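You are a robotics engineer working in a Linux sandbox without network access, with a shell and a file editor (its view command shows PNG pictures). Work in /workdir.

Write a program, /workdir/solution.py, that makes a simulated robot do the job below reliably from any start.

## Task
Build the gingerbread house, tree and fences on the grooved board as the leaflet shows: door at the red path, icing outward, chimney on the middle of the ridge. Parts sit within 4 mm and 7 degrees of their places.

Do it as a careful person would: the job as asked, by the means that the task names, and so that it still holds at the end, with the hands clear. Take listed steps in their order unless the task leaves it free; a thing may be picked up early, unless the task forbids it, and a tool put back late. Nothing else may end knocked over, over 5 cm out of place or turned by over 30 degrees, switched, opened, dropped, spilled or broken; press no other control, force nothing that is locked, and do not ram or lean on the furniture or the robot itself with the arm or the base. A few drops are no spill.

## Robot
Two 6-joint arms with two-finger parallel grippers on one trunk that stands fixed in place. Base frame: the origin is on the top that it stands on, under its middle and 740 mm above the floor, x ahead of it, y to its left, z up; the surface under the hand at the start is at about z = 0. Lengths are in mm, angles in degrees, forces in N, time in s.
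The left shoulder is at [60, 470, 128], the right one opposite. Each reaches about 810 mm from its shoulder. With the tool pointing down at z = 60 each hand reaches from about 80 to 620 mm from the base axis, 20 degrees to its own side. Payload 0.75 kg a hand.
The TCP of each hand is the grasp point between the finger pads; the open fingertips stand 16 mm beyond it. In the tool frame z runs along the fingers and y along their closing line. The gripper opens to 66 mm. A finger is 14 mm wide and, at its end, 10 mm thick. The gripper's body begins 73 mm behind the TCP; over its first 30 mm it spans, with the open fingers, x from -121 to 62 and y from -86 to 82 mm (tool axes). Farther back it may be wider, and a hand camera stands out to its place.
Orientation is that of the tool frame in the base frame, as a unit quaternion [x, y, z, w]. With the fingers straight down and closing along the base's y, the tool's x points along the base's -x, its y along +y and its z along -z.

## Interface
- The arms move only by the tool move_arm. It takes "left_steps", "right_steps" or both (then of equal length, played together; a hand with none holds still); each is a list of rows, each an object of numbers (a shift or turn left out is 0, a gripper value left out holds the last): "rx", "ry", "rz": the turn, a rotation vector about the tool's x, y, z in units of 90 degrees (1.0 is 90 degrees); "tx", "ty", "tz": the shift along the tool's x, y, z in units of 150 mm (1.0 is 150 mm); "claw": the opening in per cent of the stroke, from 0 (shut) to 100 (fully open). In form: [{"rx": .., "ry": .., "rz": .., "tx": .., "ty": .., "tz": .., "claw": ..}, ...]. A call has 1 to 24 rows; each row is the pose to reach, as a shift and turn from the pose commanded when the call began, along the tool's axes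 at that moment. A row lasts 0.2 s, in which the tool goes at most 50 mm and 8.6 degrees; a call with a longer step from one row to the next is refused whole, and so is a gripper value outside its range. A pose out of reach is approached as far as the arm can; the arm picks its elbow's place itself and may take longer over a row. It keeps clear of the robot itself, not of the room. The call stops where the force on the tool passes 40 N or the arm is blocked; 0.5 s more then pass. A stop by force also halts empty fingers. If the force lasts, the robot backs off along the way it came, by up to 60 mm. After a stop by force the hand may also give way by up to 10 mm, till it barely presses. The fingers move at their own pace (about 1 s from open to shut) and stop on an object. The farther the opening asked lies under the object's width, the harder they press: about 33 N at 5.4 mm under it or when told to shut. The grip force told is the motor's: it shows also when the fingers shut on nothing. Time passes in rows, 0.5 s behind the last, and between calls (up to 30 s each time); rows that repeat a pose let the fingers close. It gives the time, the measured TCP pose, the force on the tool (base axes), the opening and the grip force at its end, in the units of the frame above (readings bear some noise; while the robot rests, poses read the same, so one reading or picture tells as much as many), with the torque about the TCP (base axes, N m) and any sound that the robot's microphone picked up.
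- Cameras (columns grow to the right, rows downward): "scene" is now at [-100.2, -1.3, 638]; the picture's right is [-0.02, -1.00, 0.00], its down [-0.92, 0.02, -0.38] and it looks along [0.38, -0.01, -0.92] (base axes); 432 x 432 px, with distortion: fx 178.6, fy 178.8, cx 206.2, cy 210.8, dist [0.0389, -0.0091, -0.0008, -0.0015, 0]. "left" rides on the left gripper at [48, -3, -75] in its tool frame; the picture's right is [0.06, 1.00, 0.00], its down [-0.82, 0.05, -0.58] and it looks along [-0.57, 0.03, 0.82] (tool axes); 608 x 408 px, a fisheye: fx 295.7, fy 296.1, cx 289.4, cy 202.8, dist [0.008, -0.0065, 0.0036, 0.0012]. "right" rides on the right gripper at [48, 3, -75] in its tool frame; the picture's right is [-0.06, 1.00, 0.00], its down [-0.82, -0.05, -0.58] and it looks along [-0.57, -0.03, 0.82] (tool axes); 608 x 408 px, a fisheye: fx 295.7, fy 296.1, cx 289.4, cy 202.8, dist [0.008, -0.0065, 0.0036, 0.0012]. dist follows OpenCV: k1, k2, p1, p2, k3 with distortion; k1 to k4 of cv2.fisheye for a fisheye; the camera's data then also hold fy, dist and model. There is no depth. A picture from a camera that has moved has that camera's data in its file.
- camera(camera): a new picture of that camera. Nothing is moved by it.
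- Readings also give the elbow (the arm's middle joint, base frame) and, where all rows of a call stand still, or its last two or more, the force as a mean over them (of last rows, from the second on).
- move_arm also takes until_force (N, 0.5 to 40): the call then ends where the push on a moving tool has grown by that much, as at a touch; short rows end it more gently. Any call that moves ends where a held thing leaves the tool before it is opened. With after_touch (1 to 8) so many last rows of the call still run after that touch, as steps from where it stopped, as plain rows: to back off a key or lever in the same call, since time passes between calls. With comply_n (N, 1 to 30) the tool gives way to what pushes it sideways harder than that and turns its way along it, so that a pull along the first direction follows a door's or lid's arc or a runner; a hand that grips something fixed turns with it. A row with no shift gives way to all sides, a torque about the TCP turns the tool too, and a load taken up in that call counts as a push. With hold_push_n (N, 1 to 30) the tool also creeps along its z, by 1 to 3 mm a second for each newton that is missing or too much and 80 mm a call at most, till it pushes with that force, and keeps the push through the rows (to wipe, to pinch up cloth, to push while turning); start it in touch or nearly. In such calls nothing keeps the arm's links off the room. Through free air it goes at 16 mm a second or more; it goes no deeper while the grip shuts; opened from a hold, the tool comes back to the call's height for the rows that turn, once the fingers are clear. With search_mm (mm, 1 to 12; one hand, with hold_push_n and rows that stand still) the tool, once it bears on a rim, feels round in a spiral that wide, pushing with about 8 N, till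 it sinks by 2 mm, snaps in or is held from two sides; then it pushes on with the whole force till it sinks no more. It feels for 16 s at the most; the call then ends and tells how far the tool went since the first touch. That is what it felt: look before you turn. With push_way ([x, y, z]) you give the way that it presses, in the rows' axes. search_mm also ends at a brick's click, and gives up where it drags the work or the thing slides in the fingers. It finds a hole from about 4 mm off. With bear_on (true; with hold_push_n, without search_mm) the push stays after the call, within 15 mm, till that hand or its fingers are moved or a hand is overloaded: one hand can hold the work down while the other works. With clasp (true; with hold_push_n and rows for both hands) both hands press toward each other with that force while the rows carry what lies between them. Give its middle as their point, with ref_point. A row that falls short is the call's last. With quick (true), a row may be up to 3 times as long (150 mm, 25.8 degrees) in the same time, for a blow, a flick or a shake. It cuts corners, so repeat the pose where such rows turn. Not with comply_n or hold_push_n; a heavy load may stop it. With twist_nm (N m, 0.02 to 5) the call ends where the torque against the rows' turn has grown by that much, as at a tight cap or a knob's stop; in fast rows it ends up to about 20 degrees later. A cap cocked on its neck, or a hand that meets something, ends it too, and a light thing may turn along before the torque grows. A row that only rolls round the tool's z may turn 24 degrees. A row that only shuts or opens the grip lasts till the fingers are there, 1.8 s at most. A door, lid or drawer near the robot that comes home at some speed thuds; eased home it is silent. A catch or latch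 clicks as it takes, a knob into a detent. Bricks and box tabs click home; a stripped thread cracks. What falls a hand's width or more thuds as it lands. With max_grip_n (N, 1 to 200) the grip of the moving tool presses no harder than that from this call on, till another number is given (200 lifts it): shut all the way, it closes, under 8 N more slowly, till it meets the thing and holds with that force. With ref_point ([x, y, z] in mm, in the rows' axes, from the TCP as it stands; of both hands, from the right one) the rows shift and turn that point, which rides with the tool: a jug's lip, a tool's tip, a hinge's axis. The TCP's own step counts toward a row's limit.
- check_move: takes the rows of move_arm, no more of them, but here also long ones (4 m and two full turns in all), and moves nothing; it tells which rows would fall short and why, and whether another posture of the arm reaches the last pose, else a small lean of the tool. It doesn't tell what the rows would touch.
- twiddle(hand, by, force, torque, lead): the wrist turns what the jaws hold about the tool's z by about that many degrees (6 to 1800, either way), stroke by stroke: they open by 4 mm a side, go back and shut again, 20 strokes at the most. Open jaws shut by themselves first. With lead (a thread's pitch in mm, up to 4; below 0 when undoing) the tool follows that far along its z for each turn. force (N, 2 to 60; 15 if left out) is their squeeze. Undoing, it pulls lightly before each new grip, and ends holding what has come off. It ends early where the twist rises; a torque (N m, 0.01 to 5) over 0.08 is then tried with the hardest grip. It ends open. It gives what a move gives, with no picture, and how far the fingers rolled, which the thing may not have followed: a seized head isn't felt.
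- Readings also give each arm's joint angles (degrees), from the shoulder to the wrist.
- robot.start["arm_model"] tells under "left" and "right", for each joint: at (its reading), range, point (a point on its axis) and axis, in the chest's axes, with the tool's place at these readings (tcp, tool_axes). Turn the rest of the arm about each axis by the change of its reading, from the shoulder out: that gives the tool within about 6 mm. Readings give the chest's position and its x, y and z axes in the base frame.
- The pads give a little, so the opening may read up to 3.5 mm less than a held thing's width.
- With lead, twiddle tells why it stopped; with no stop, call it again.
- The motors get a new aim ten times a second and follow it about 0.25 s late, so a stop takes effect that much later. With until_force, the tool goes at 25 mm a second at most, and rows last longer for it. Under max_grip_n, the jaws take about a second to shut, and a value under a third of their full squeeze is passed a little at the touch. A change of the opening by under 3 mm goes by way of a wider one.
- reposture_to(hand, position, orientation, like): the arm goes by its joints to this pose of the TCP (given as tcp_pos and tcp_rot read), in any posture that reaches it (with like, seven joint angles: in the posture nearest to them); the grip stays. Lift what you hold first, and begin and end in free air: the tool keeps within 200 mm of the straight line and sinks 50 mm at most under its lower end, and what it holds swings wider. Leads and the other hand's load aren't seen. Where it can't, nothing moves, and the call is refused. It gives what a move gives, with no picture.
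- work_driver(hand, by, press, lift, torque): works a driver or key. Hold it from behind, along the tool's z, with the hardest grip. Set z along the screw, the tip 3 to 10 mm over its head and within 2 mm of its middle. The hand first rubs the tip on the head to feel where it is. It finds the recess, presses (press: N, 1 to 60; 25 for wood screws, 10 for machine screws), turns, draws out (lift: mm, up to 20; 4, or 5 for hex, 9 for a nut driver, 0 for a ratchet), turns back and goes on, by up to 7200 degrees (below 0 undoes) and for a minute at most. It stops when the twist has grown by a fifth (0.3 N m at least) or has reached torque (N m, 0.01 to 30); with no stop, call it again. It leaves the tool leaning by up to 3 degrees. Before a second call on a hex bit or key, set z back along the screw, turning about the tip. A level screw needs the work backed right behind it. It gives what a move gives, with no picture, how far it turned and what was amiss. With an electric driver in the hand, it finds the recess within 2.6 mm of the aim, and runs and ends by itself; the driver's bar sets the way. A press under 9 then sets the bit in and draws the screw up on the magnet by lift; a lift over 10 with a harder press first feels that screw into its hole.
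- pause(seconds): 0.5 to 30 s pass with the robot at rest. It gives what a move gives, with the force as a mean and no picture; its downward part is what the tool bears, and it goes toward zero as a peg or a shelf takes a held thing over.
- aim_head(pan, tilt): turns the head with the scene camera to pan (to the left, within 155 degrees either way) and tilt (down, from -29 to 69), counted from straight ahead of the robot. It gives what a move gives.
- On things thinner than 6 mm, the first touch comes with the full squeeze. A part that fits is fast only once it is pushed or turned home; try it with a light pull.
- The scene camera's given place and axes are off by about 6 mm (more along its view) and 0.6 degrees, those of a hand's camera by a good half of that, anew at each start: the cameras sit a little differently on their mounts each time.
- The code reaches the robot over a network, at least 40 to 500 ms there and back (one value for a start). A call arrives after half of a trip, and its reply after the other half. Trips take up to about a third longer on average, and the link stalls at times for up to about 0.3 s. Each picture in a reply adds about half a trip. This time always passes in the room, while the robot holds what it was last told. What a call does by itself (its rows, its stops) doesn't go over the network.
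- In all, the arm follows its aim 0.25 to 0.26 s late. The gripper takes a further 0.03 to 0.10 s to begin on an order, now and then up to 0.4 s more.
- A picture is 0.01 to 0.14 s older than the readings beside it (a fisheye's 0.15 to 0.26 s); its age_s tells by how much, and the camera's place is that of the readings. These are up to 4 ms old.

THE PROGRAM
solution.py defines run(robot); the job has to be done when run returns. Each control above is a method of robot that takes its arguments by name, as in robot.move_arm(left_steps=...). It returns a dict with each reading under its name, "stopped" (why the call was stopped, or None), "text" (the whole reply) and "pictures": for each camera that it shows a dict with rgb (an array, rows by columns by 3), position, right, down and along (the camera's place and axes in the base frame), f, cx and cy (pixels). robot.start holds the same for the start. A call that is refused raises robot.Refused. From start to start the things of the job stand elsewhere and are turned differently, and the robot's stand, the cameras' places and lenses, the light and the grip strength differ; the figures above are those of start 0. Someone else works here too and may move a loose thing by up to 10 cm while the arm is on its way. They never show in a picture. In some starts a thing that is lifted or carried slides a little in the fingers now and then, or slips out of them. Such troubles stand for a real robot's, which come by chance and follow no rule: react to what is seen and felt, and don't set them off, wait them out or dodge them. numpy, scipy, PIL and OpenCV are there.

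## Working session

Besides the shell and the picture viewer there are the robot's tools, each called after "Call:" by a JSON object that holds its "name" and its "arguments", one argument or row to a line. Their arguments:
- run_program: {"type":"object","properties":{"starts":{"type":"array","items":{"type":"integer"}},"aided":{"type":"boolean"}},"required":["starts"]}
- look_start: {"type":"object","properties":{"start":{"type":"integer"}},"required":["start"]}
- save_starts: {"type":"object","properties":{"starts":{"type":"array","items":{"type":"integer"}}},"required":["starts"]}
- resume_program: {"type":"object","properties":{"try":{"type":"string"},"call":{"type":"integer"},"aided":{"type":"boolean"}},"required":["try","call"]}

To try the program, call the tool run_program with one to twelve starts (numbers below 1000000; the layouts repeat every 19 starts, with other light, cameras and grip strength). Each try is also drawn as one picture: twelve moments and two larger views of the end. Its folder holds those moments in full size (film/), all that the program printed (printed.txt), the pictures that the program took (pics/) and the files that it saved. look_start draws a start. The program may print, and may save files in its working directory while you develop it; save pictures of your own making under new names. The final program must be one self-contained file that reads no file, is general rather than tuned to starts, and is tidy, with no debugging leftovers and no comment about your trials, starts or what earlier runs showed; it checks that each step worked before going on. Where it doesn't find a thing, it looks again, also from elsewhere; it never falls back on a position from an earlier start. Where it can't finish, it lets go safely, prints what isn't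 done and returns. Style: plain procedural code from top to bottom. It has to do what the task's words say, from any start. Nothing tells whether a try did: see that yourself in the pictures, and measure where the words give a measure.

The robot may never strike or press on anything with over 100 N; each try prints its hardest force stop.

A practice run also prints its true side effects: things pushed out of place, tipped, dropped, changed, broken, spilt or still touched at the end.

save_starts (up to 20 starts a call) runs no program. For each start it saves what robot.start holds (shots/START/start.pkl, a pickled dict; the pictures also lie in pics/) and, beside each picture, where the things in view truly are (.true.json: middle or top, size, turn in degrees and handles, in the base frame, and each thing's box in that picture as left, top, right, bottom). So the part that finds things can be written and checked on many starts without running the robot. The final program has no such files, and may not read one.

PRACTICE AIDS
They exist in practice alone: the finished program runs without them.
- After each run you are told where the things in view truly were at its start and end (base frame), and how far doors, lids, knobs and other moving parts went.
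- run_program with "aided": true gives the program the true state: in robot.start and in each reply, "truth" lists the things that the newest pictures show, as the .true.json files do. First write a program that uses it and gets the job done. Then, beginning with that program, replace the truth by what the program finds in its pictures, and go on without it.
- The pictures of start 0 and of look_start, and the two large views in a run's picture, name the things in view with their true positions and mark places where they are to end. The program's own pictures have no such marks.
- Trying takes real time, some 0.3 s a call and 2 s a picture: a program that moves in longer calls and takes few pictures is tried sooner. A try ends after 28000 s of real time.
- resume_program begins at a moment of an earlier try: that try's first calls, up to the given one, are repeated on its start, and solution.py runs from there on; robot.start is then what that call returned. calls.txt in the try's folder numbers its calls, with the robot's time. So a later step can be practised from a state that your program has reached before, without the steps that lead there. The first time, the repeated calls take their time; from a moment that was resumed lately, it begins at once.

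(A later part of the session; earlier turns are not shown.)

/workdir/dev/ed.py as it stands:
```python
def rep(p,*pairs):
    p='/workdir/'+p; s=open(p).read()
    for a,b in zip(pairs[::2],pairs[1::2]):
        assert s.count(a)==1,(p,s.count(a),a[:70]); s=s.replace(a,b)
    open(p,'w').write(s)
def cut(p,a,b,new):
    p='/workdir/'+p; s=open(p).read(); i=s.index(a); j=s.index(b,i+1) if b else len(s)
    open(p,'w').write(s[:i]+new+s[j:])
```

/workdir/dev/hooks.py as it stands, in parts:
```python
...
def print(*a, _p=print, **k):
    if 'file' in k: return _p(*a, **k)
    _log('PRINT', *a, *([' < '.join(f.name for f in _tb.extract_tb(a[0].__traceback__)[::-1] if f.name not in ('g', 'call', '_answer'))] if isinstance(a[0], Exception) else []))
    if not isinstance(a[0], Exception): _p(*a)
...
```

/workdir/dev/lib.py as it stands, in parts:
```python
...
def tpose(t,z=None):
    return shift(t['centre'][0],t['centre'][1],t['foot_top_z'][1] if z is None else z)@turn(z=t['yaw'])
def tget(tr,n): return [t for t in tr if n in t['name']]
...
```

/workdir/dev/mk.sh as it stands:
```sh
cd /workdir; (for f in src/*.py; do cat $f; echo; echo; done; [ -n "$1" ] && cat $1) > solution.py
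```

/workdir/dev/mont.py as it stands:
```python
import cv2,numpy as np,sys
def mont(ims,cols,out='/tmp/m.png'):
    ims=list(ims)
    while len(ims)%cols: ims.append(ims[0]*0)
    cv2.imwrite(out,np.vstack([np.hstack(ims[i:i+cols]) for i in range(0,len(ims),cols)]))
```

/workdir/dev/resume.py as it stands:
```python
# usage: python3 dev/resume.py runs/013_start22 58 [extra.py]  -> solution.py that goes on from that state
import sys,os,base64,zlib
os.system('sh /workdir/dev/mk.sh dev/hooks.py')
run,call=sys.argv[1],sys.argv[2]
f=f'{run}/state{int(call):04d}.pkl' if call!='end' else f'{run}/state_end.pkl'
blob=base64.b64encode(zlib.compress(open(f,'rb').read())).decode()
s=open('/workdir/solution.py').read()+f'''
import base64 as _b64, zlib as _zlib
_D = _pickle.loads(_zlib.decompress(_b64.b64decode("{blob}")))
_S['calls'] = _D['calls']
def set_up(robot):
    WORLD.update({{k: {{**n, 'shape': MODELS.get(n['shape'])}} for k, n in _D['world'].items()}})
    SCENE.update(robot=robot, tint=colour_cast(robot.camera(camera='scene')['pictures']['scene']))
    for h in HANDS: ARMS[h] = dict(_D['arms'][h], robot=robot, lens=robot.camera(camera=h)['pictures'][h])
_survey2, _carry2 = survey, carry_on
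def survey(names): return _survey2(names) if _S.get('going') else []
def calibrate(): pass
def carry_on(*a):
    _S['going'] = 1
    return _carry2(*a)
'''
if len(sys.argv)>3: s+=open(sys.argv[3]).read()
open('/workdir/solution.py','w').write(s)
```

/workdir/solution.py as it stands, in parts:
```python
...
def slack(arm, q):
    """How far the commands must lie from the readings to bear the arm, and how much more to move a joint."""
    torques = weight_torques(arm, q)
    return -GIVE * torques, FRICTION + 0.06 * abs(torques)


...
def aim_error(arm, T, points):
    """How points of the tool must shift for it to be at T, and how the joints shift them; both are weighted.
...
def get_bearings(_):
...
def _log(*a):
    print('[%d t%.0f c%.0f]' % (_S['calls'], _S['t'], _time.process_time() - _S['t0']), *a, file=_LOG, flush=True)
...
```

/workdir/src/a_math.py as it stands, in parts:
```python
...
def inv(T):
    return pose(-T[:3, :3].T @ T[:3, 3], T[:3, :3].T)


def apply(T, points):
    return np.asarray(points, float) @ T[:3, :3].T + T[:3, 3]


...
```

```bash
cd /workdir; cat > dev/span.sh <<'E'
# span.sh run from to [width]
awk -F'[][ ]' -v a=$2 -v b=$3 '($2>=a && $2<=b)' /workdir/runs/$(echo $1 | sed s/_/_start/)/log.txt | grep -v -E 'viewpoints|set_opening|look_|find|survey|retreat' | sed -e 's/ t[0-9]* c[0-9]*\] */] /' -e 's/  */ /g' -e 's/board spot\[[^]]*\]//' -e 's/right\[[^]]*\]//' -e 's/left\[[^]]*\]//' | cut -c1-${4:-150}
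E
sh dev/span.sh 017_45 285 331; python3 - <<'E'
exec(open('/workdir/dev/lib.py').read())
H=[h for h in pickle.load(open('runs/017_start45/truths.pkl','rb')) if h[1]]
last=None
for c,tr in H:
    if 312<c<400:
        B=tget(tr,'board')
        if not B: continue
        B=tpose(B[0]); s=' '.join('%s %s %.0f/%.0f'%(t['name'].split()[-1],apply(inv(B),t['centre']).round().astype(int).tolist(),t['yaw'],t['tilt']) for t in tr if 'wall' in t['name'] and 'rack' not in t['name'] or 'gable' in t['name'])
        if s!=last and c%2==0: print(c,s)
        last=s
E
```

```text
[287] fit#52 OK x1 l+r fiwa 69/73 bo 154/160 doga 92/114 wiga 80/82 |  first wall[-0.4 -0.4 -0.7 0. 0.4 0. ] 
[287] misplacement first wall 1.1 mm 1.7 deg [-0.2 -0. -0.4 -0.2 -1.7 -0. ]
[287] plan_carry second wall -> left cost 2.4 goal tcp [-0. 0. 43.4] z [ 0. 0. -1.]
[287] pick left second wall
[292] fit#53 OK x1 l sewa 93/96 wara 86/86 | wall rack spot[-0.9 0.6 1. 0.1 -0.2 -0.1] second wall[ 0.1 -0. -0. 0. 0. -0.1]
[294] fit#54 OK x1 l sewa 82/92 wara 44/46 | wall rack spot[-0.1 0.9 1. 0.1 -0.3 0.1] second wall[-0.1 0. -0.1 -0.2 -0. 0. ]
[296] settle 0.8 in 1
[298] plan_carry second wall -> left cost 1.9 goal tcp [-0.6 -0. 43.3] z [-0. -0. -1.]
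[298] place left second wall
[301] watch_place left second wall -> 2
[303] fit#55 OK x1 l+r sewa 76/79 bo 255/262 doga 172/185 wiga 80/84 fiwa 121/145 |   grip[ 1.5 0.2 -0.3 -0.2 -0.5 0.1]
[306] fit#56 OK x1 l+r sewa 104/108 bo 224/229 doga 120/131 wiga 99/104 fiwa 94/112 |   grip[-0.6 0. -0.4 -0. 0.5 -0. ]
[308] settle 0.9 in 2
[310] fit#57 OK x1 l+r sewa 76/82 bo 210/221 doga 88/89 wiga 69/72 fiwa 90/107 |   grip[ 0.2 0.2 -0.3 -0.5 0.2 -0.2]
[314] settle 0.7 in 4
[316] sink left second wall -> True [ 0.8 -1.5 -9.6 -1.1 -0.7 -0.2] rocks 0
[317] settle 1.5 in 1
[319] fit#58 OK x1 l+r sewa 89/93 bo 169/176 doga 66/67 wiga 35/36 fiwa 88/98 |   grip[-0. 0.2 0.5 -1.4 -0.2 0.2]
[328] settle 2.4 in 9
[330] fit#59 OK x1 l+r sewa 69/72 bo 171/180 doga 66/69 wiga 31/33 fiwa 96/104 |   grip[-0.8 0.1 0.2 -0.6 0.2 0.2]
314 door [-39, -20, 56] 91/1 window [-39, 69, 56] -89/1 wall [2, 24, 103] -179/1 wall [-81, 24, 28] 1/1
316 door [-39, -20, 56] 91/0 window [-39, 70, 56] -89/0 wall [3, 24, 89] -179/1 wall [-81, 24, 28] 1/1
320 door [-41, -20, 56] 91/0 window [-41, 70, 56] -89/1 wall [1, 23, 75] -179/1 wall [-83, 24, 28] 1/2
322 door [-41, -20, 57] 91/1 window [-42, 70, 57] -89/1 wall [1, 22, 76] -179/2 wall [-83, 24, 28] 1/2
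324 door [-41, -19, 56] 91/0 window [-41, 70, 58] -89/1 wall [1, 22, 76] -179/3 wall [-83, 24, 29] 1/1
326 door [-40, -21, 56] 91/1 window [-41, 69, 56] -89/1 wall [2, 21, 74] -179/2 wall [-83, 24, 28] 1/0
328 door [-40, -19, 56] 91/1 window [-41, 71, 57] -89/1 wall [2, 23, 75] -179/3 wall [-83, 25, 28] 1/0
332 door [-41, -18, 56] 91/2 window [-41, 72, 56] -89/2 wall [1, 24, 75] -179/2 wall [-83, 26, 28] 1/0
334 door [-41, -18, 58] 91/1 window [-41, 72, 59] -89/1 wall [1, 23, 77] -179/3 wall [-83, 25, 30] 1/1
336 door [-41, -19, 58] 91/1 window [-41, 71, 58] -89/1 wall [1, 23, 76] -179/2 wall [-83, 25, 30] 1/1
338 door [-41, -22, 56] 91/2 window [-41, 69, 58] -89/1 wall [1, 21, 75] -179/2 wall [-83, 24, 29] 1/1
340 door [-40, -21, 56] 91/1 window [-40, 70, 56] -89/0 wall [2, 21, 70] -179/2 wall [-83, 24, 28] 1/0
342 door [-41, -19, 57] 91/0 window [-41, 70, 57] -89/0 wall [1, 22, 60] -179/2 wall [-83, 24, 28] 1/0
344 door [-40, -20, 56] 91/0 window [-41, 70, 58] -89/1 wall [1, 22, 61] -179/2 wall [-83, 24, 29] 1/1
348 door [-40, -19, 56] 91/0 window [-41, 71, 58] -89/0 wall [1, 23, 61] -179/2 wall [-83, 24, 29] 1/1
350 door [-40, -20, 56] 91/0 window [-40, 70, 58] -89/0 wall [1, 22, 60] -179/2 wall [-83, 24, 29] 1/1
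352 door [-40, -20, 56] 91/0 window [-41, 70, 58] -89/0 wall [1, 22, 60] -179/2 wall [-83, 24, 29] 1/1
354 door [-40, -20, 56] 91/1 window [-41, 70, 59] -89/1 wall [1, 21, 61] -179/3 wall [-83, 24, 30] 1/2
356 door [-40, -20, 57] 91/1 window [-41, 69, 60] -89/1 wall [2, 21, 62] -179/3 wall [-83, 24, 31] 1/2
358 door [-40, -21, 57] 91/1 window [-40, 69, 59] -89/1 wall [2, 21, 59] -179/3 wall [-83, 24, 30] 1/2
360 door [-40, -21, 57] 91/1 window [-40, 68, 59] -89/2 wall [2, 20, 59] -179/3 wall [-83, 24, 30] 1/2
362 door [-40, -21, 56] 91/1 window [-39, 68, 58] -89/2 wall [2, 20, 57] -179/3 wall [-82, 23, 30] 1/2
368 door [-39, -20, 57] 91/1 window [-39, 69, 58] -89/1 wall [3, 21, 58] -179/3 wall [-82, 24, 31] 1/2
370 door [-39, -20, 57] 91/1 window [-39, 69, 59] -89/2 wall [3, 20, 59] -179/3 wall [-82, 24, 31] 1/2
372 door [-39, -20, 58] 91/1 window [-39, 69, 59] -89/2 wall [3, 20, 59] -179/3 wall [-82, 24, 31] 1/1
374 door [-39, -21, 58] 91/2 window [-39, 68, 59] -89/2 wall [3, 20, 59] -179/3 wall [-82, 24, 31] 1/2
378 door [-39, -20, 58] 91/2 window [-39, 69, 59] -89/2 wall [3, 20, 59] -179/3 wall [-82, 24, 32] 1/2
380 door [-39, -20, 58] 91/2 window [-39, 69, 60] -89/2 wall [3, 20, 60] -179/3 wall [-82, 24, 32] 1/2
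384 door [-39, -21, 58] 91/2 window [-39, 68, 60] -89/3 wall [3, 20, 60] -179/3 wall [-82, 24, 32] 1/2
386 door [-39, -21, 59] 91/2 window [-39, 68, 60] -89/3 wall [3, 19, 61] -179/3 wall [-82, 23, 33] 1/2
388 door [-39, -21, 58] 91/2 window [-38, 68, 59] -89/3 wall [3, 18, 57] -179/3 wall [-82, 23, 32] 1/2
390 door [-39, -21, 57] 91/2 window [-40, 68, 57] -89/2 wall [2, 18, 56] -179/3 wall [-82, 24, 30] 1/1
394 door [-39, -20, 60] 91/2 window [-39, 69, 60] -89/2 wall [3, 20, 59] -179/3 wall [-82, 24, 33] 1/2
396 door [-38, -20, 61] 91/2 window [-38, 69, 62] -89/2 wall [4, 20, 61] -179/3 wall [-81, 24, 34] 1/2
398 door [-38, -20, 61] 91/2 window [-38, 69, 62] -89/2 wall [4, 20, 61] -179/3 wall [-81, 24, 35] 1/2
```

```bash
cd /workdir; python3 - <<'E'
exec(open('dev/ed.py').read())
cut('dev/resume.py','_survey2, _carry2',"'''\nif len","def get_bearings(_): pass\n")
E
cat > dev/x_nudge.py <<'E'
_nudge, _sj = nudge, step_joints
def nudge(arm, T, points):
    e0 = aim_error(arm, T, points)[0].reshape(-1, 3); _S['e0'] = e0
    _nudge(arm, T, points)
    _log('      err', e0[:2].ravel(), '->', aim_error(arm, T, points)[0].reshape(-1, 3)[:2].ravel())
def step_joints(arm, step):
    q = arm['q']; _sj(arm, step)
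    _log('      step', (100 * step).round().astype(int), 'went', (100 * (arm['q'] - q)).round().astype(int), 'strain', (100 * (arm['command'] - arm['q'] - slack(arm, q)[0])).round().astype(int), 'q', q.round().astype(int))
_bi = build_in
def build_in(name):
    if name == _STOP: raise SystemError('stop')
    return _bi(name)
ATTEMPTS = 1
E
(cat dev/x_nudge.py; echo "_STOP='first roof'") > /tmp/x.py; python3 dev/resume.py runs/017_start45 287 /tmp/x.py; python3 -c "exec(open('solution.py').read())"
```

```text
(no output)
```

Call:
{"name": "resume_program", "arguments": {
  "try": "017_start45",
  "call": 287,
  "aided": true
}}

```text
start 45: the program ran to its end; ended at 920 s after 127 calls; force stops 0; side effects: none; picture: runs/021_start45/film.png
truly, at the start (base frame, mm): grooved white board middle [277.0, -52.0, 10.0], turned 91.0 degrees; gingerbread gable with the door middle [330.0, 265.0, 76.0], turned -79.0 degrees; gingerbread gable with the window middle [385.0, 276.0, 76.0], turned -79.0 degrees; gingerbread side wall middle [220.0, 243.0, 34.0], turned -79.0 degrees; gingerbread roof panel middle [349.0, -300.0, 53.0], turned -89.0 degrees; gingerbread fence middle [248.0, -279.0, 31.0], turned -89.0 degrees; gingerbread side wall middle [275.0, 254.0, 34.0], turned -79.0 degrees; gingerbread roof panel middle [411.0, -299.0, 53.0], turned -89.0 degrees; gingerbread fence middle [249.0, -379.0, 31.0], turned -89.0 degrees; lower half of the tree middle [298.0, -278.0, 41.0], turned -89.0 degrees; upper half of the tree middle [299.0, -378.0, 53.0], turned -89.0 degrees; gingerbread chimney middle [388.0, -463.0, 27.0], turned -21.0 degrees; wall rack middle [303.0, 259.0, 9.0], turned -79.0 degrees; green staff t-shirt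 middle [557.0, 93.0, 44.0]; roof rack middle [333.0, -328.0, 9.0], turned -89.0 degrees; gingerbread house leaflet middle [581.0, -294.0, 133.0], turned -86.0 degrees
truly, at the end (base frame, mm): grooved white board middle [277.0, -52.0, 10.0], turned 91.0 degrees; gingerbread gable with the door middle [310.0, 456.0, 70.0], turned 87.0 degrees; gingerbread gable with the window middle [220.0, 457.0, 70.0], turned -93.0 degrees; gingerbread side wall middle [268.0, 499.0, 42.0], turned 179.0 degrees; gingerbread roof panel middle [349.0, -300.0, 53.0], turned -89.0 degrees; gingerbread fence middle [248.0, -279.0, 31.0], turned -89.0 degrees; gingerbread side wall middle [263.0, 414.0, 42.0], turned -1.0 degrees; gingerbread roof panel middle [411.0, -299.0, 53.0], turned -89.0 degrees; gingerbread fence middle [249.0, -379.0, 31.0], turned -89.0 degrees; lower half of the tree middle [298.0, -278.0, 41.0], turned -89.0 degrees; upper half of the tree middle [299.0, -378.0, 53.0], turned -89.0 degrees; gingerbread chimney middle [388.0, -463.0, 27.0], turned -21.0 degrees; roof rack middle [333.0, -328.0, 9.0], turned -89.0 degrees; wall rack middle [302.0, 259.0, 9.0], turned -79.0 degrees; gingerbread house leaflet middle [581.0, -294.0, 133.0], turned -86.0 degrees
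Not done: second wall, first roof, second roof, chimney, lower tree, upper tree, first fence, second fence
```

```bash
cd /workdir; ls runs | tail -8; wc -l src/*.py; cat dev/span.sh; cat dev/x_nudge.py; wc -l runs/021_start45/printed.txt
```

```text
020_start45
020_start55
020_start76
020_start81
020_start86
020_start89
020_start92
021_start45
  117 src/a_math.py
  207 src/b_models.py
  329 src/c_vision.py
  107 src/d_arms.py
  162 src/e_motion.py
  368 src/f_planning.py
   52 src/g_kit.py
  212 src/h_looking.py
  419 src/i_job.py
 1973 total
# span.sh run from to [width]
awk -F'[][ ]' -v a=$2 -v b=$3 '($2>=a && $2<=b)' /workdir/runs/$(echo $1 | sed s/_/_start/)/log.txt | grep -v -E 'viewpoints|set_opening|look_|find|survey|retreat' | sed -e 's/ t[0-9]* c[0-9]*\] */] /' -e 's/  */ /g' -e 's/board spot\[[^]]*\]//' -e 's/right\[[^]]*\]//' -e 's/left\[[^]]*\]//' | cut -c1-${4:-150}
_nudge, _sj = nudge, step_joints
def nudge(arm, T, points):
    e0 = aim_error(arm, T, points)[0].reshape(-1, 3); _S['e0'] = e0
    _nudge(arm, T, points)
    _log('      err', e0[:2].ravel(), '->', aim_error(arm, T, points)[0].reshape(-1, 3)[:2].ravel())
def step_joints(arm, step):
    q = arm['q']; _sj(arm, step)
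    _log('      step', (100 * step).round().astype(int), 'went', (100 * (arm['q'] - q)).round().astype(int), 'strain', (100 * (arm['command'] - arm['q'] - slack(arm, q)[0])).round().astype(int), 'q', q.round().astype(int))
_bi = build_in
def build_in(name):
    if name == _STOP: raise SystemError('stop')
    return _bi(name)
ATTEMPTS = 1
1 runs/021_start45/printed.txt
```

```bash
cd /workdir; cat src/i_job.py
```

```text
# ---------------------------------------------------------------- handling the parts

FINGERTIPS = np.array([(0, 0, 16.0), (0, 0, 0)])
ATTEMPTS = 6
OFFSETS = ((0, 0), (0, 0), (0.9, 0.7), (-0.9, -0.7))  # where a part is tried, along and across its slot


def holder():
    return ARMS[WORLD["grip"]["parent"]] if "grip" in WORLD else None


def in_hand(name):
    return WORLD["grip"]["T"] @ WORLD[name]["T"]


def stand_off(arm, T, opening):
    """A posture a hand's width short of a tool pose, from which to look before going on."""
    inward, cloud = unit((arm["shoulder"] - T[:3, 3]) * (1, 1, 0)), surroundings(arm)
    for rise, pull in ((80, 0), (80, 40), (60, 80), (45, 0), (45, 50), (30, 100), (20, 0), (20, 40)):
        q = joints_for(arm, shift(*inward * pull + (0, 0, rise)) @ T)
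        if leeway(q) > 2 and arm_room(arm, q, opening, cloud) > 20:
            return q
    return reach_for(arm, T)


def retreat(arm):
    """Leaves a tight spot: upward with a part, else back along the fingers."""
    for _ in range(5):
        T = true_tool(arm)
        T = shift(z=22) @ T if arm is holder() else T @ shift(z=-22)
        if arm_room(arm, arm["q"], arm["opening"], surroundings(arm)) > 14 or leeway(joints_for(arm, T)) < 0:
            break
        slide(arm, T)


def draw_back(name, T):
    """How far a hand at T must draw back for its fingertips to be clear of a part."""
    P = apply(inv(T) @ placed_at(WORLD, name), WORLD[name]["shape"]["points"])
    return max(DRAW_BACK, FINGER_Z[-1] + 8 - P[abs(P[:, 0]) < 8, 2].min(initial=0))


def let_go(arm, name, width):
    """Opens the fingers as wide as there is room for, and draws them back."""
    T, cloud = true_tool(arm), surroundings(arm)
    play = next((p for p in (PLAY, 13) if grasp_room(T, width + p, cloud) > 3), LEAST_PLAY)
    send(arm, [arm["q"] + slack(arm, arm["q"])[0]])
    set_opening(arm, width + play)
    slide(arm, T @ shift(z=-draw_back(name, T)), 8)


def grip(arm, name, grasp):
    """Lines the hand up with a part by its own camera and shuts it there."""
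    opening, tracked = grasp["width"] + PLAY, company(name, lineage(WORLD, name)[-1])

    def tool(back):
        return placed_at(WORLD, name) @ grasp["T"] @ shift(z=-back)

    clear = draw_back(name, tool(0))
    if not holder():
        travel(arm, stand_off(arm, tool(clear), STROKE), opening)
        observe([arm], tracked)
    travel(arm, reach_for(arm, tool(clear)), opening)
    observe([arm], tracked)
    settle(arm, tool(clear), FINGERTIPS, 2.5)
    slide(arm, tool(0), 10)
    if settle(arm, tool(0), FINGERTIPS, 1.3) > 4:
        raise Trouble(f"the fingers can't get at the {name}")
    off = untwist(inv(true_tool(arm)) @ tool(0))
    set_opening(arm, 0)
    if not -5 < arm["opening"] - grasp["width"] < 2.5:
        set_opening(arm, opening)
        raise Trouble(f"the fingers missed the {name}")
    sigma = KNOB_SIGMA if grasp["width"] == 2 * KNOB_RADIUS else GRIP_SIGMA
    return {"grip": dict(node(twist(off * (sigma > 1.5)), arm["hand"], None, sigma), width=grasp["width"],
                         opening=arm["opening"]),
            name: node(inv(grasp["T"]), "grip", WORLD[name]["shape"])}


def pick(arm, name, grasp):
    lift = PARTS[name][4] if WORLD[name]["parent"] == "board" else 30
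    go_to_rest(ARMS[arm["other"]])
    WORLD.update(grip(arm, name, grasp))
    slide(arm, shift(z=lift) @ true_tool(arm), 8)


def facing_cost(arm, T):
    """Ranks viewpoints that are near, quickly reached and face a plate at T."""
    def cost(postures, stands, cameras):
        facing = abs(unit(cameras[:, :3, 3] - T[:3, 3]) @ T[:3, 1])
        return 10 * (1 - facing) + stands[:, 2] / 50 + abs(postures - arm["q"]).max(1) / 40
    return cost


def check_grip(arm, name):
    """Lets the free hand look how a part sits in the fingers."""
    other = ARMS[arm["other"]]
    choices = viewpoints(other, WORLD, [name], arm["hand"], surroundings(other), arm_boxes(arm, arm["q"], arm["opening"]),
                         facing_cost(other, placed_at(WORLD, name)), 8)
    observe([other, arm] if move_to_view(other, choices) else [arm], [name])


def hand_over(giver, name, grasp, place):
    taker, width = ARMS[giver["other"]], WORLD["grip"]["width"]
    go_to_rest(taker)
    travel(giver, reach_for(giver, place @ inv(in_hand(name))))
    check_grip(giver, name)
    WORLD.update(grip(taker, name, grasp))
    let_go(giver, name, width)
    go_to_rest(giver)


def aim_of(name, goal, height):
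    """Where a part belongs, going by where the parts that it meshes with really stand at that height."""
    T, point = placed_at(WORLD, "board") @ goal, (0, 0, height)
    drifts = [apply(placed_at(WORLD, other) @ inv(WORLD[other]["goal"]) @ goal, point) - apply(T, point)
              for other in PARTS[name][6]]
    return shift(*np.mean(drifts or [np.zeros(3)], 0)) @ T


def watch_place(arm, name, goal):
    """Brings the other hand's camera to where it sees the part go in; gives the arms that can look."""
    other, (clear, entries), width = ARMS[arm["other"]], PARTS[name][4:6], WORLD["grip"]["width"]
    tools = [shift(z=height) @ aim_of(name, goal, 0) @ inv(in_hand(name)) for height in (0, entries[-1] + 8, clear)]
    postures = [joints_for(arm, T) for T in tools + [tools[0] @ shift(z=-DRAW_BACK)]]
    points = np.vstack([apply(T @ in_hand(name), WORLD[name]["shape"]["points"]) for T in tools])
    cloud = np.vstack([surroundings(other), np.insert(points, 3, 0, 1), *(arm_cloud(arm, q, width) for q in postures)])
    nodes, boxes = {**WORLD, arm["hand"]: node(tools[1])}, arm_boxes(arm, postures[1], width)
    for margin in (35, 22):
        if move_to_view(other, viewpoints(other, nodes, [name, *family("board")], "board", cloud, boxes,
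                                          facing_cost(other, aim_of(name, goal, 0)), 14, margin)):
            return [arm, other]
    go_to_rest(other)
    return [arm]


def misplacement(name, goal):
    """By how many mm a part's middle and by how many degrees it is off its place."""
    middle = shift(*WORLD[name]["shape"]["box"].mean(0))
    return gap(placed_at(WORLD, "board") @ goal @ middle, placed_at(WORLD, name) @ middle)


def foot(name):
    """Two points on a held part's lower edge, in the tool's frame."""
    (x0, _, z0), (x1, _, _) = WORLD[name]["shape"]["box"]
    return apply(in_hand(name), [(0.8 * x0, 0, z0), (0.8 * x1, 0, z0)])


def sink(arm, name, T, level, rocks, by_shoulder):
    """Lowers the tool in short steps to a level over T, rocking it where it binds; tells whether it got there."""
    def height():
        return true_tool(arm)[2, 3] - T[2, 3]

    while height() > level + 1.2 and rocks >= 0:
        start = height()
        drop = min(7, start - level + 2)
        if by_shoulder:
            step_joints(arm, shoulder_step(arm, arm["q"], foot(name).mean(0), drop))
        else:
            slide(arm, shift(z=start - drop) @ T, 4)
        if start - height() < 0.4 * drop:
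            rocks -= 1
            if rocks >= 0:
                rock(arm)
    return height() < level + 1.2


def enter(arms, name, goal, entry, offset):
    """Lines a part up just over a height and takes it past there by the shoulder alone, which goes truest."""
    arm = arms[0]

    def tool():
        return shift(z=entry) @ aim_of(name, goal, entry) @ shift(offset[0], offset[1] + PARTS[name][7]) @ inv(in_hand(name))

    def over():
        q = reach_for(arm, tool())
        return true_tool(arm, q + shoulder_step(arm, q, foot(name).mean(0), -5.5 if entry else -8))

    for _ in range(3):
        before = over()
        settle(arm, before, foot(name), 1.5)
        observe(arms, [name, *family("board")])
        if length(apply(over(), foot(name)) - apply(before, foot(name))).max() < 2.5:
            break
    settle(arm, over(), foot(name), 0.8)
    return sink(arm, name, tool(), -5.5 if entry else 0, 2 if entry else 0, True) or not entry


def insert(arms, name, goal, tolerance):
    """Brings a part from over its place down into it; tells whether it is seen to be home."""
    arm, (clear, entries) = arms[0], PARTS[name][4:6]

    def tool(height):
        return shift(z=height) @ aim_of(name, goal, entries[-1]) @ inv(in_hand(name))

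    settle(arm, tool(clear), foot(name), 2.5)
    if all(any(enter(arms, name, goal, entry, offset) for offset in OFFSETS) for entry in entries):
        if entries[-1]:
            sink(arm, name, tool(0), 0, 3, False)
        observe(arms, [name, *family("board")])
        distance, angle = misplacement(name, goal)
        if distance < tolerance and angle < 4:
            return True
    slide(arm, shift(z=tool(clear)[2, 3] - true_tool(arm)[2, 3]) @ true_tool(arm), 8)
    observe(arms, [name, *family("board")])
    return False


def confirm(arms, name):
    """Looks how a part has come to rest on the board or in its rack."""
    observe(arms, company(name, WORLD[name]["parent"]))
    if WORLD[name]["matched"] >= 15:
        WORLD[name].update(home=WORLD[name]["T"], sigma=SEATED_SIGMA)


def place(arm, name, goal):
    """Takes a held part over its place, puts it in and lets go."""
    def tool():
        return shift(z=PARTS[name][4]) @ aim_of(name, goal, 0) @ inv(in_hand(name))

    go_to_rest(ARMS[arm["other"]])
    travel(arm, stand_off(arm, tool(), arm["opening"]))
    arms = watch_place(arm, name, goal)
    observe(arms, company(name, "board"))
    travel(arm, reach_for(arm, tool()))
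    observe(arms, company(name, "board"))
    tolerances = (2.8,) * 3 if PARTS[name][5][-1] else (1.6, 2, 2.4, 2.8)  # slots guide a part; one laid on stays as it is
    if not any(insert(arms, name, goal, tolerance) for tolerance in tolerances):
        raise Trouble(f"the {name} does not go into its place")
    T, width = inv(placed_at(WORLD, "board")) @ placed_at(WORLD, name), WORLD.pop("grip")["width"]
    WORLD[name] = dict(node(T, "board", WORLD[name]["shape"], SETTLING_SIGMA), goal=goal)
    let_go(arm, name, width)
    confirm(arms[::-1], name)


def is_home(name):
    if "goal" not in WORLD[name] or "home" not in WORLD[name]:
        return False
    distance, angle = misplacement(name, WORLD[name]["goal"])
    return distance < 3 and angle < 5


def check_on(name):
    """Looks at a part on the board or in a rack from up to three sides; if none shows it, it is lost."""
    arm, base, used = free_arm_near(name), WORLD[name]["parent"], []
    go_to_rest(ARMS[arm["other"]])

    def cost(postures, stands, cameras):
        fresh = length(cameras[:, None, :3, 3] - np.reshape(used, (-1, 3))).min(1, initial=np.inf) > 120
        return np.where(fresh, facing_cost(arm, placed_at(WORLD, name))(postures, stands, cameras), np.inf)

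    for _ in range(3):
        with contextlib.suppress(Unseen):
            aim_camera(arm, name, cost)
            used.append((true_tool(arm) @ camera_mount(arm))[:3, 3])
            confirm([arm], name)
        if "home" in WORLD[name]:
            return
    WORLD.update(set_down(name, NOWHERE))


def carry_on(name):
    """Takes the next step that brings a part to its place."""
    arm, goals, base = holder(), goals_of(name), WORLD[name]["parent"]
    if doubt("board"):
        return find("board")
    if base == name + " spot" and (doubt(name) or placed_at(WORLD, name)[2, 3] < -100):
        return find(name)
    if base in RACKS and doubt(base):
        return find(base)
    if base in ("board", *RACKS) and "home" not in WORLD[name]:
        return check_on(name)
    holding = arm and (arm["hand"], dict(T=inv(in_hand(name)), width=WORLD["grip"]["width"], cost=0, least=0.5))
    plan = plan_carry(name, make_grasps(PARTS[name][0]), [placed_at(WORLD, "board") @ goal for goal in goals],
                      PARTS[name][4], holding)
    if not arm:
        pick(ARMS[plan["hand"]], name, plan["grasp"])
    elif "goal" in plan:
        place(arm, name, goals[plan["goal"]])
    else:
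        hand_over(arm, name, plan["taken"], plan["meeting"])


def build_in(name):
    for _ in range(14):
        if is_home(name):
            return
        carry_on(name)
    raise Trouble(f"the {name} does not get to its place")


# ---------------------------------------------------------------- the job


def set_up(robot):
    SCENE.update(robot=robot, tint=colour_cast(robot.start["pictures"]["scene"]))
    WORLD["scene eye"] = node(camera_pose(robot.start["pictures"]["scene"]))
    shapes = {**{name: name for name in LOOSE}, **{name: part[0] for name, part in PARTS.items()}}
    for name, kind in shapes.items():
        WORLD[name] = node(NOWHERE, None, MODELS[kind])
        WORLD.update(set_down(name, NOWHERE))
    for name, (_, rack, at, *_) in PARTS.items():
        if rack:
            WORLD[name] = dict(node(shift(*at), rack, WORLD[name]["shape"], SEATED_SIGMA), home=shift(*at))
    for hand in HANDS:
        ARMS[hand] = make_arm(robot, hand)
    take_readings(robot.start, HANDS)
    for arm in ARMS.values():
        take_control(arm)
        glide(arm, rest_posture(arm))


def get_bearings(_):
    survey(LOOSE)
    find("board")
    calibrate()
    survey(RACKS)
    for rack in RACKS:
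        find(rack)
    survey(("heap", "leaflet", "chimney"))
    with contextlib.suppress(Unseen):
        find("chimney")


def unseat(name):
    """Takes it as open again where exactly a part stands in its slot."""
    WORLD[name].pop("home", None)
    WORLD[name]["sigma"] = 2 * SETTLING_SIGMA


def clear_hands():
    """Gets both arms out of tight spots and back to rest."""
    for arm in sorted(ARMS.values(), key=lambda arm: arm is holder()):
        if arm["shut"] and arm is not holder():
            set_opening(arm, arm["opening"] + LEAST_PLAY)
        retreat(arm)
        take_control(arm)
    for arm in sorted(ARMS.values(), key=lambda arm: arm is holder()):
        go_to_rest(arm)


def recover(name):
    """Gets the hands clear after a trouble, and looks where things are now."""
    if holder():
        set_opening(holder(), 0)
        if holder()["opening"] < WORLD["grip"]["opening"] - 3:
            del WORLD["grip"]
            WORLD.update(set_down(name, NOWHERE))
    clear_hands()
    for thing in LOOSE:
        if WORLD[thing]["parent"] == thing + " spot":
            WORLD[thing + " spot"]["doubt"] = max(doubt(thing), STALE)
    survey([thing for thing in LOOSE if WORLD[thing]["parent"] == thing + " spot"])
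    if holder():
        check_grip(holder(), name)
    elif name in PARTS and WORLD[name]["parent"] in ("board", *RACKS):
        unseat(name)


def persist(step, name):
    """Runs a step, and after a trouble anew, a few times."""
    for attempt in range(ATTEMPTS):
        DICE["spread"] = 0.4 * attempt
        try:
            if attempt:
                recover(name)
            return step(name)
        except (Trouble, SCENE["robot"].Refused) as trouble:
            print(trouble)
    raise Trouble(f"giving up after {ATTEMPTS} attempts")


def inspect(_):
    """Looks at the finished work with each hand; what does not show where it belongs is no longer taken as home."""
    counts = dict.fromkeys(PARTS, 0)
    for arm in ARMS.values():
        go_to_rest(ARMS[arm["other"]])
        aim_camera(arm, "board", lambda postures, stands, cameras: abs(stands[:, 1] - 46) / 5 + abs(stands[:, 2] - 360) / 20)
        WORLD.update(refind(arm, "board", LOOSE_SIGMA))
        counts = {name: count + np.array([WORLD[name]["matched"], WORLD[name]["shown"]]) for name, count in counts.items()}
    for name, (matched, shown) in counts.items():
        if matched + 5 < 0.6 * shown:
            unseat(name)


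def give_up():
    """Sets down what is held on a free spot of the table and gets the hands clear."""
    clear_hands()
    arm = holder()
    if arm:
        name = held_by(arm["hand"])[0]
        T = true_tool(arm)
        T = shift(z=2 - apply(placed_at(WORLD, name), WORLD[name]["shape"]["points"])[:, 2].min()) @ T
        tools = [shift(x, y) @ shift(*-T[:2, 3]) @ T for x in range(150, 500, 40) for y in range(-500, 501, 40)]
        cloud = thing_cloud([name])
        T = max((T for T in tools if leeway(joints_for(arm, T)) > 5), key=lambda T: length(cloud[:, :2] - T[:2, 3]).min())
        travel(arm, stand_off(arm, T, arm["opening"]))
        slide(arm, T, 8)
        WORLD[name] = node(placed_at(WORLD, name), None, WORLD[name]["shape"])
        let_go(arm, name, WORLD.pop("grip")["width"])
        go_to_rest(arm)


def run(robot):
    try:
        set_up(robot)
        persist(get_bearings, "board")
        for _ in range(3):
            for name in PARTS:
                persist(build_in, name)
            persist(inspect, "board")
            if all(map(is_home, PARTS)):
                break
        persist(lambda _: [go_to_rest(arm) for arm in ARMS.values()], "board")
    except (Trouble, robot.Refused) as trouble:
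        print(trouble)
        with contextlib.suppress(Trouble, robot.Refused):
            give_up()
    undone = [name for name in PARTS if not is_home(name)]
    print("Not done: " + ", ".join(undone) if undone else "All parts are in their places.")
```

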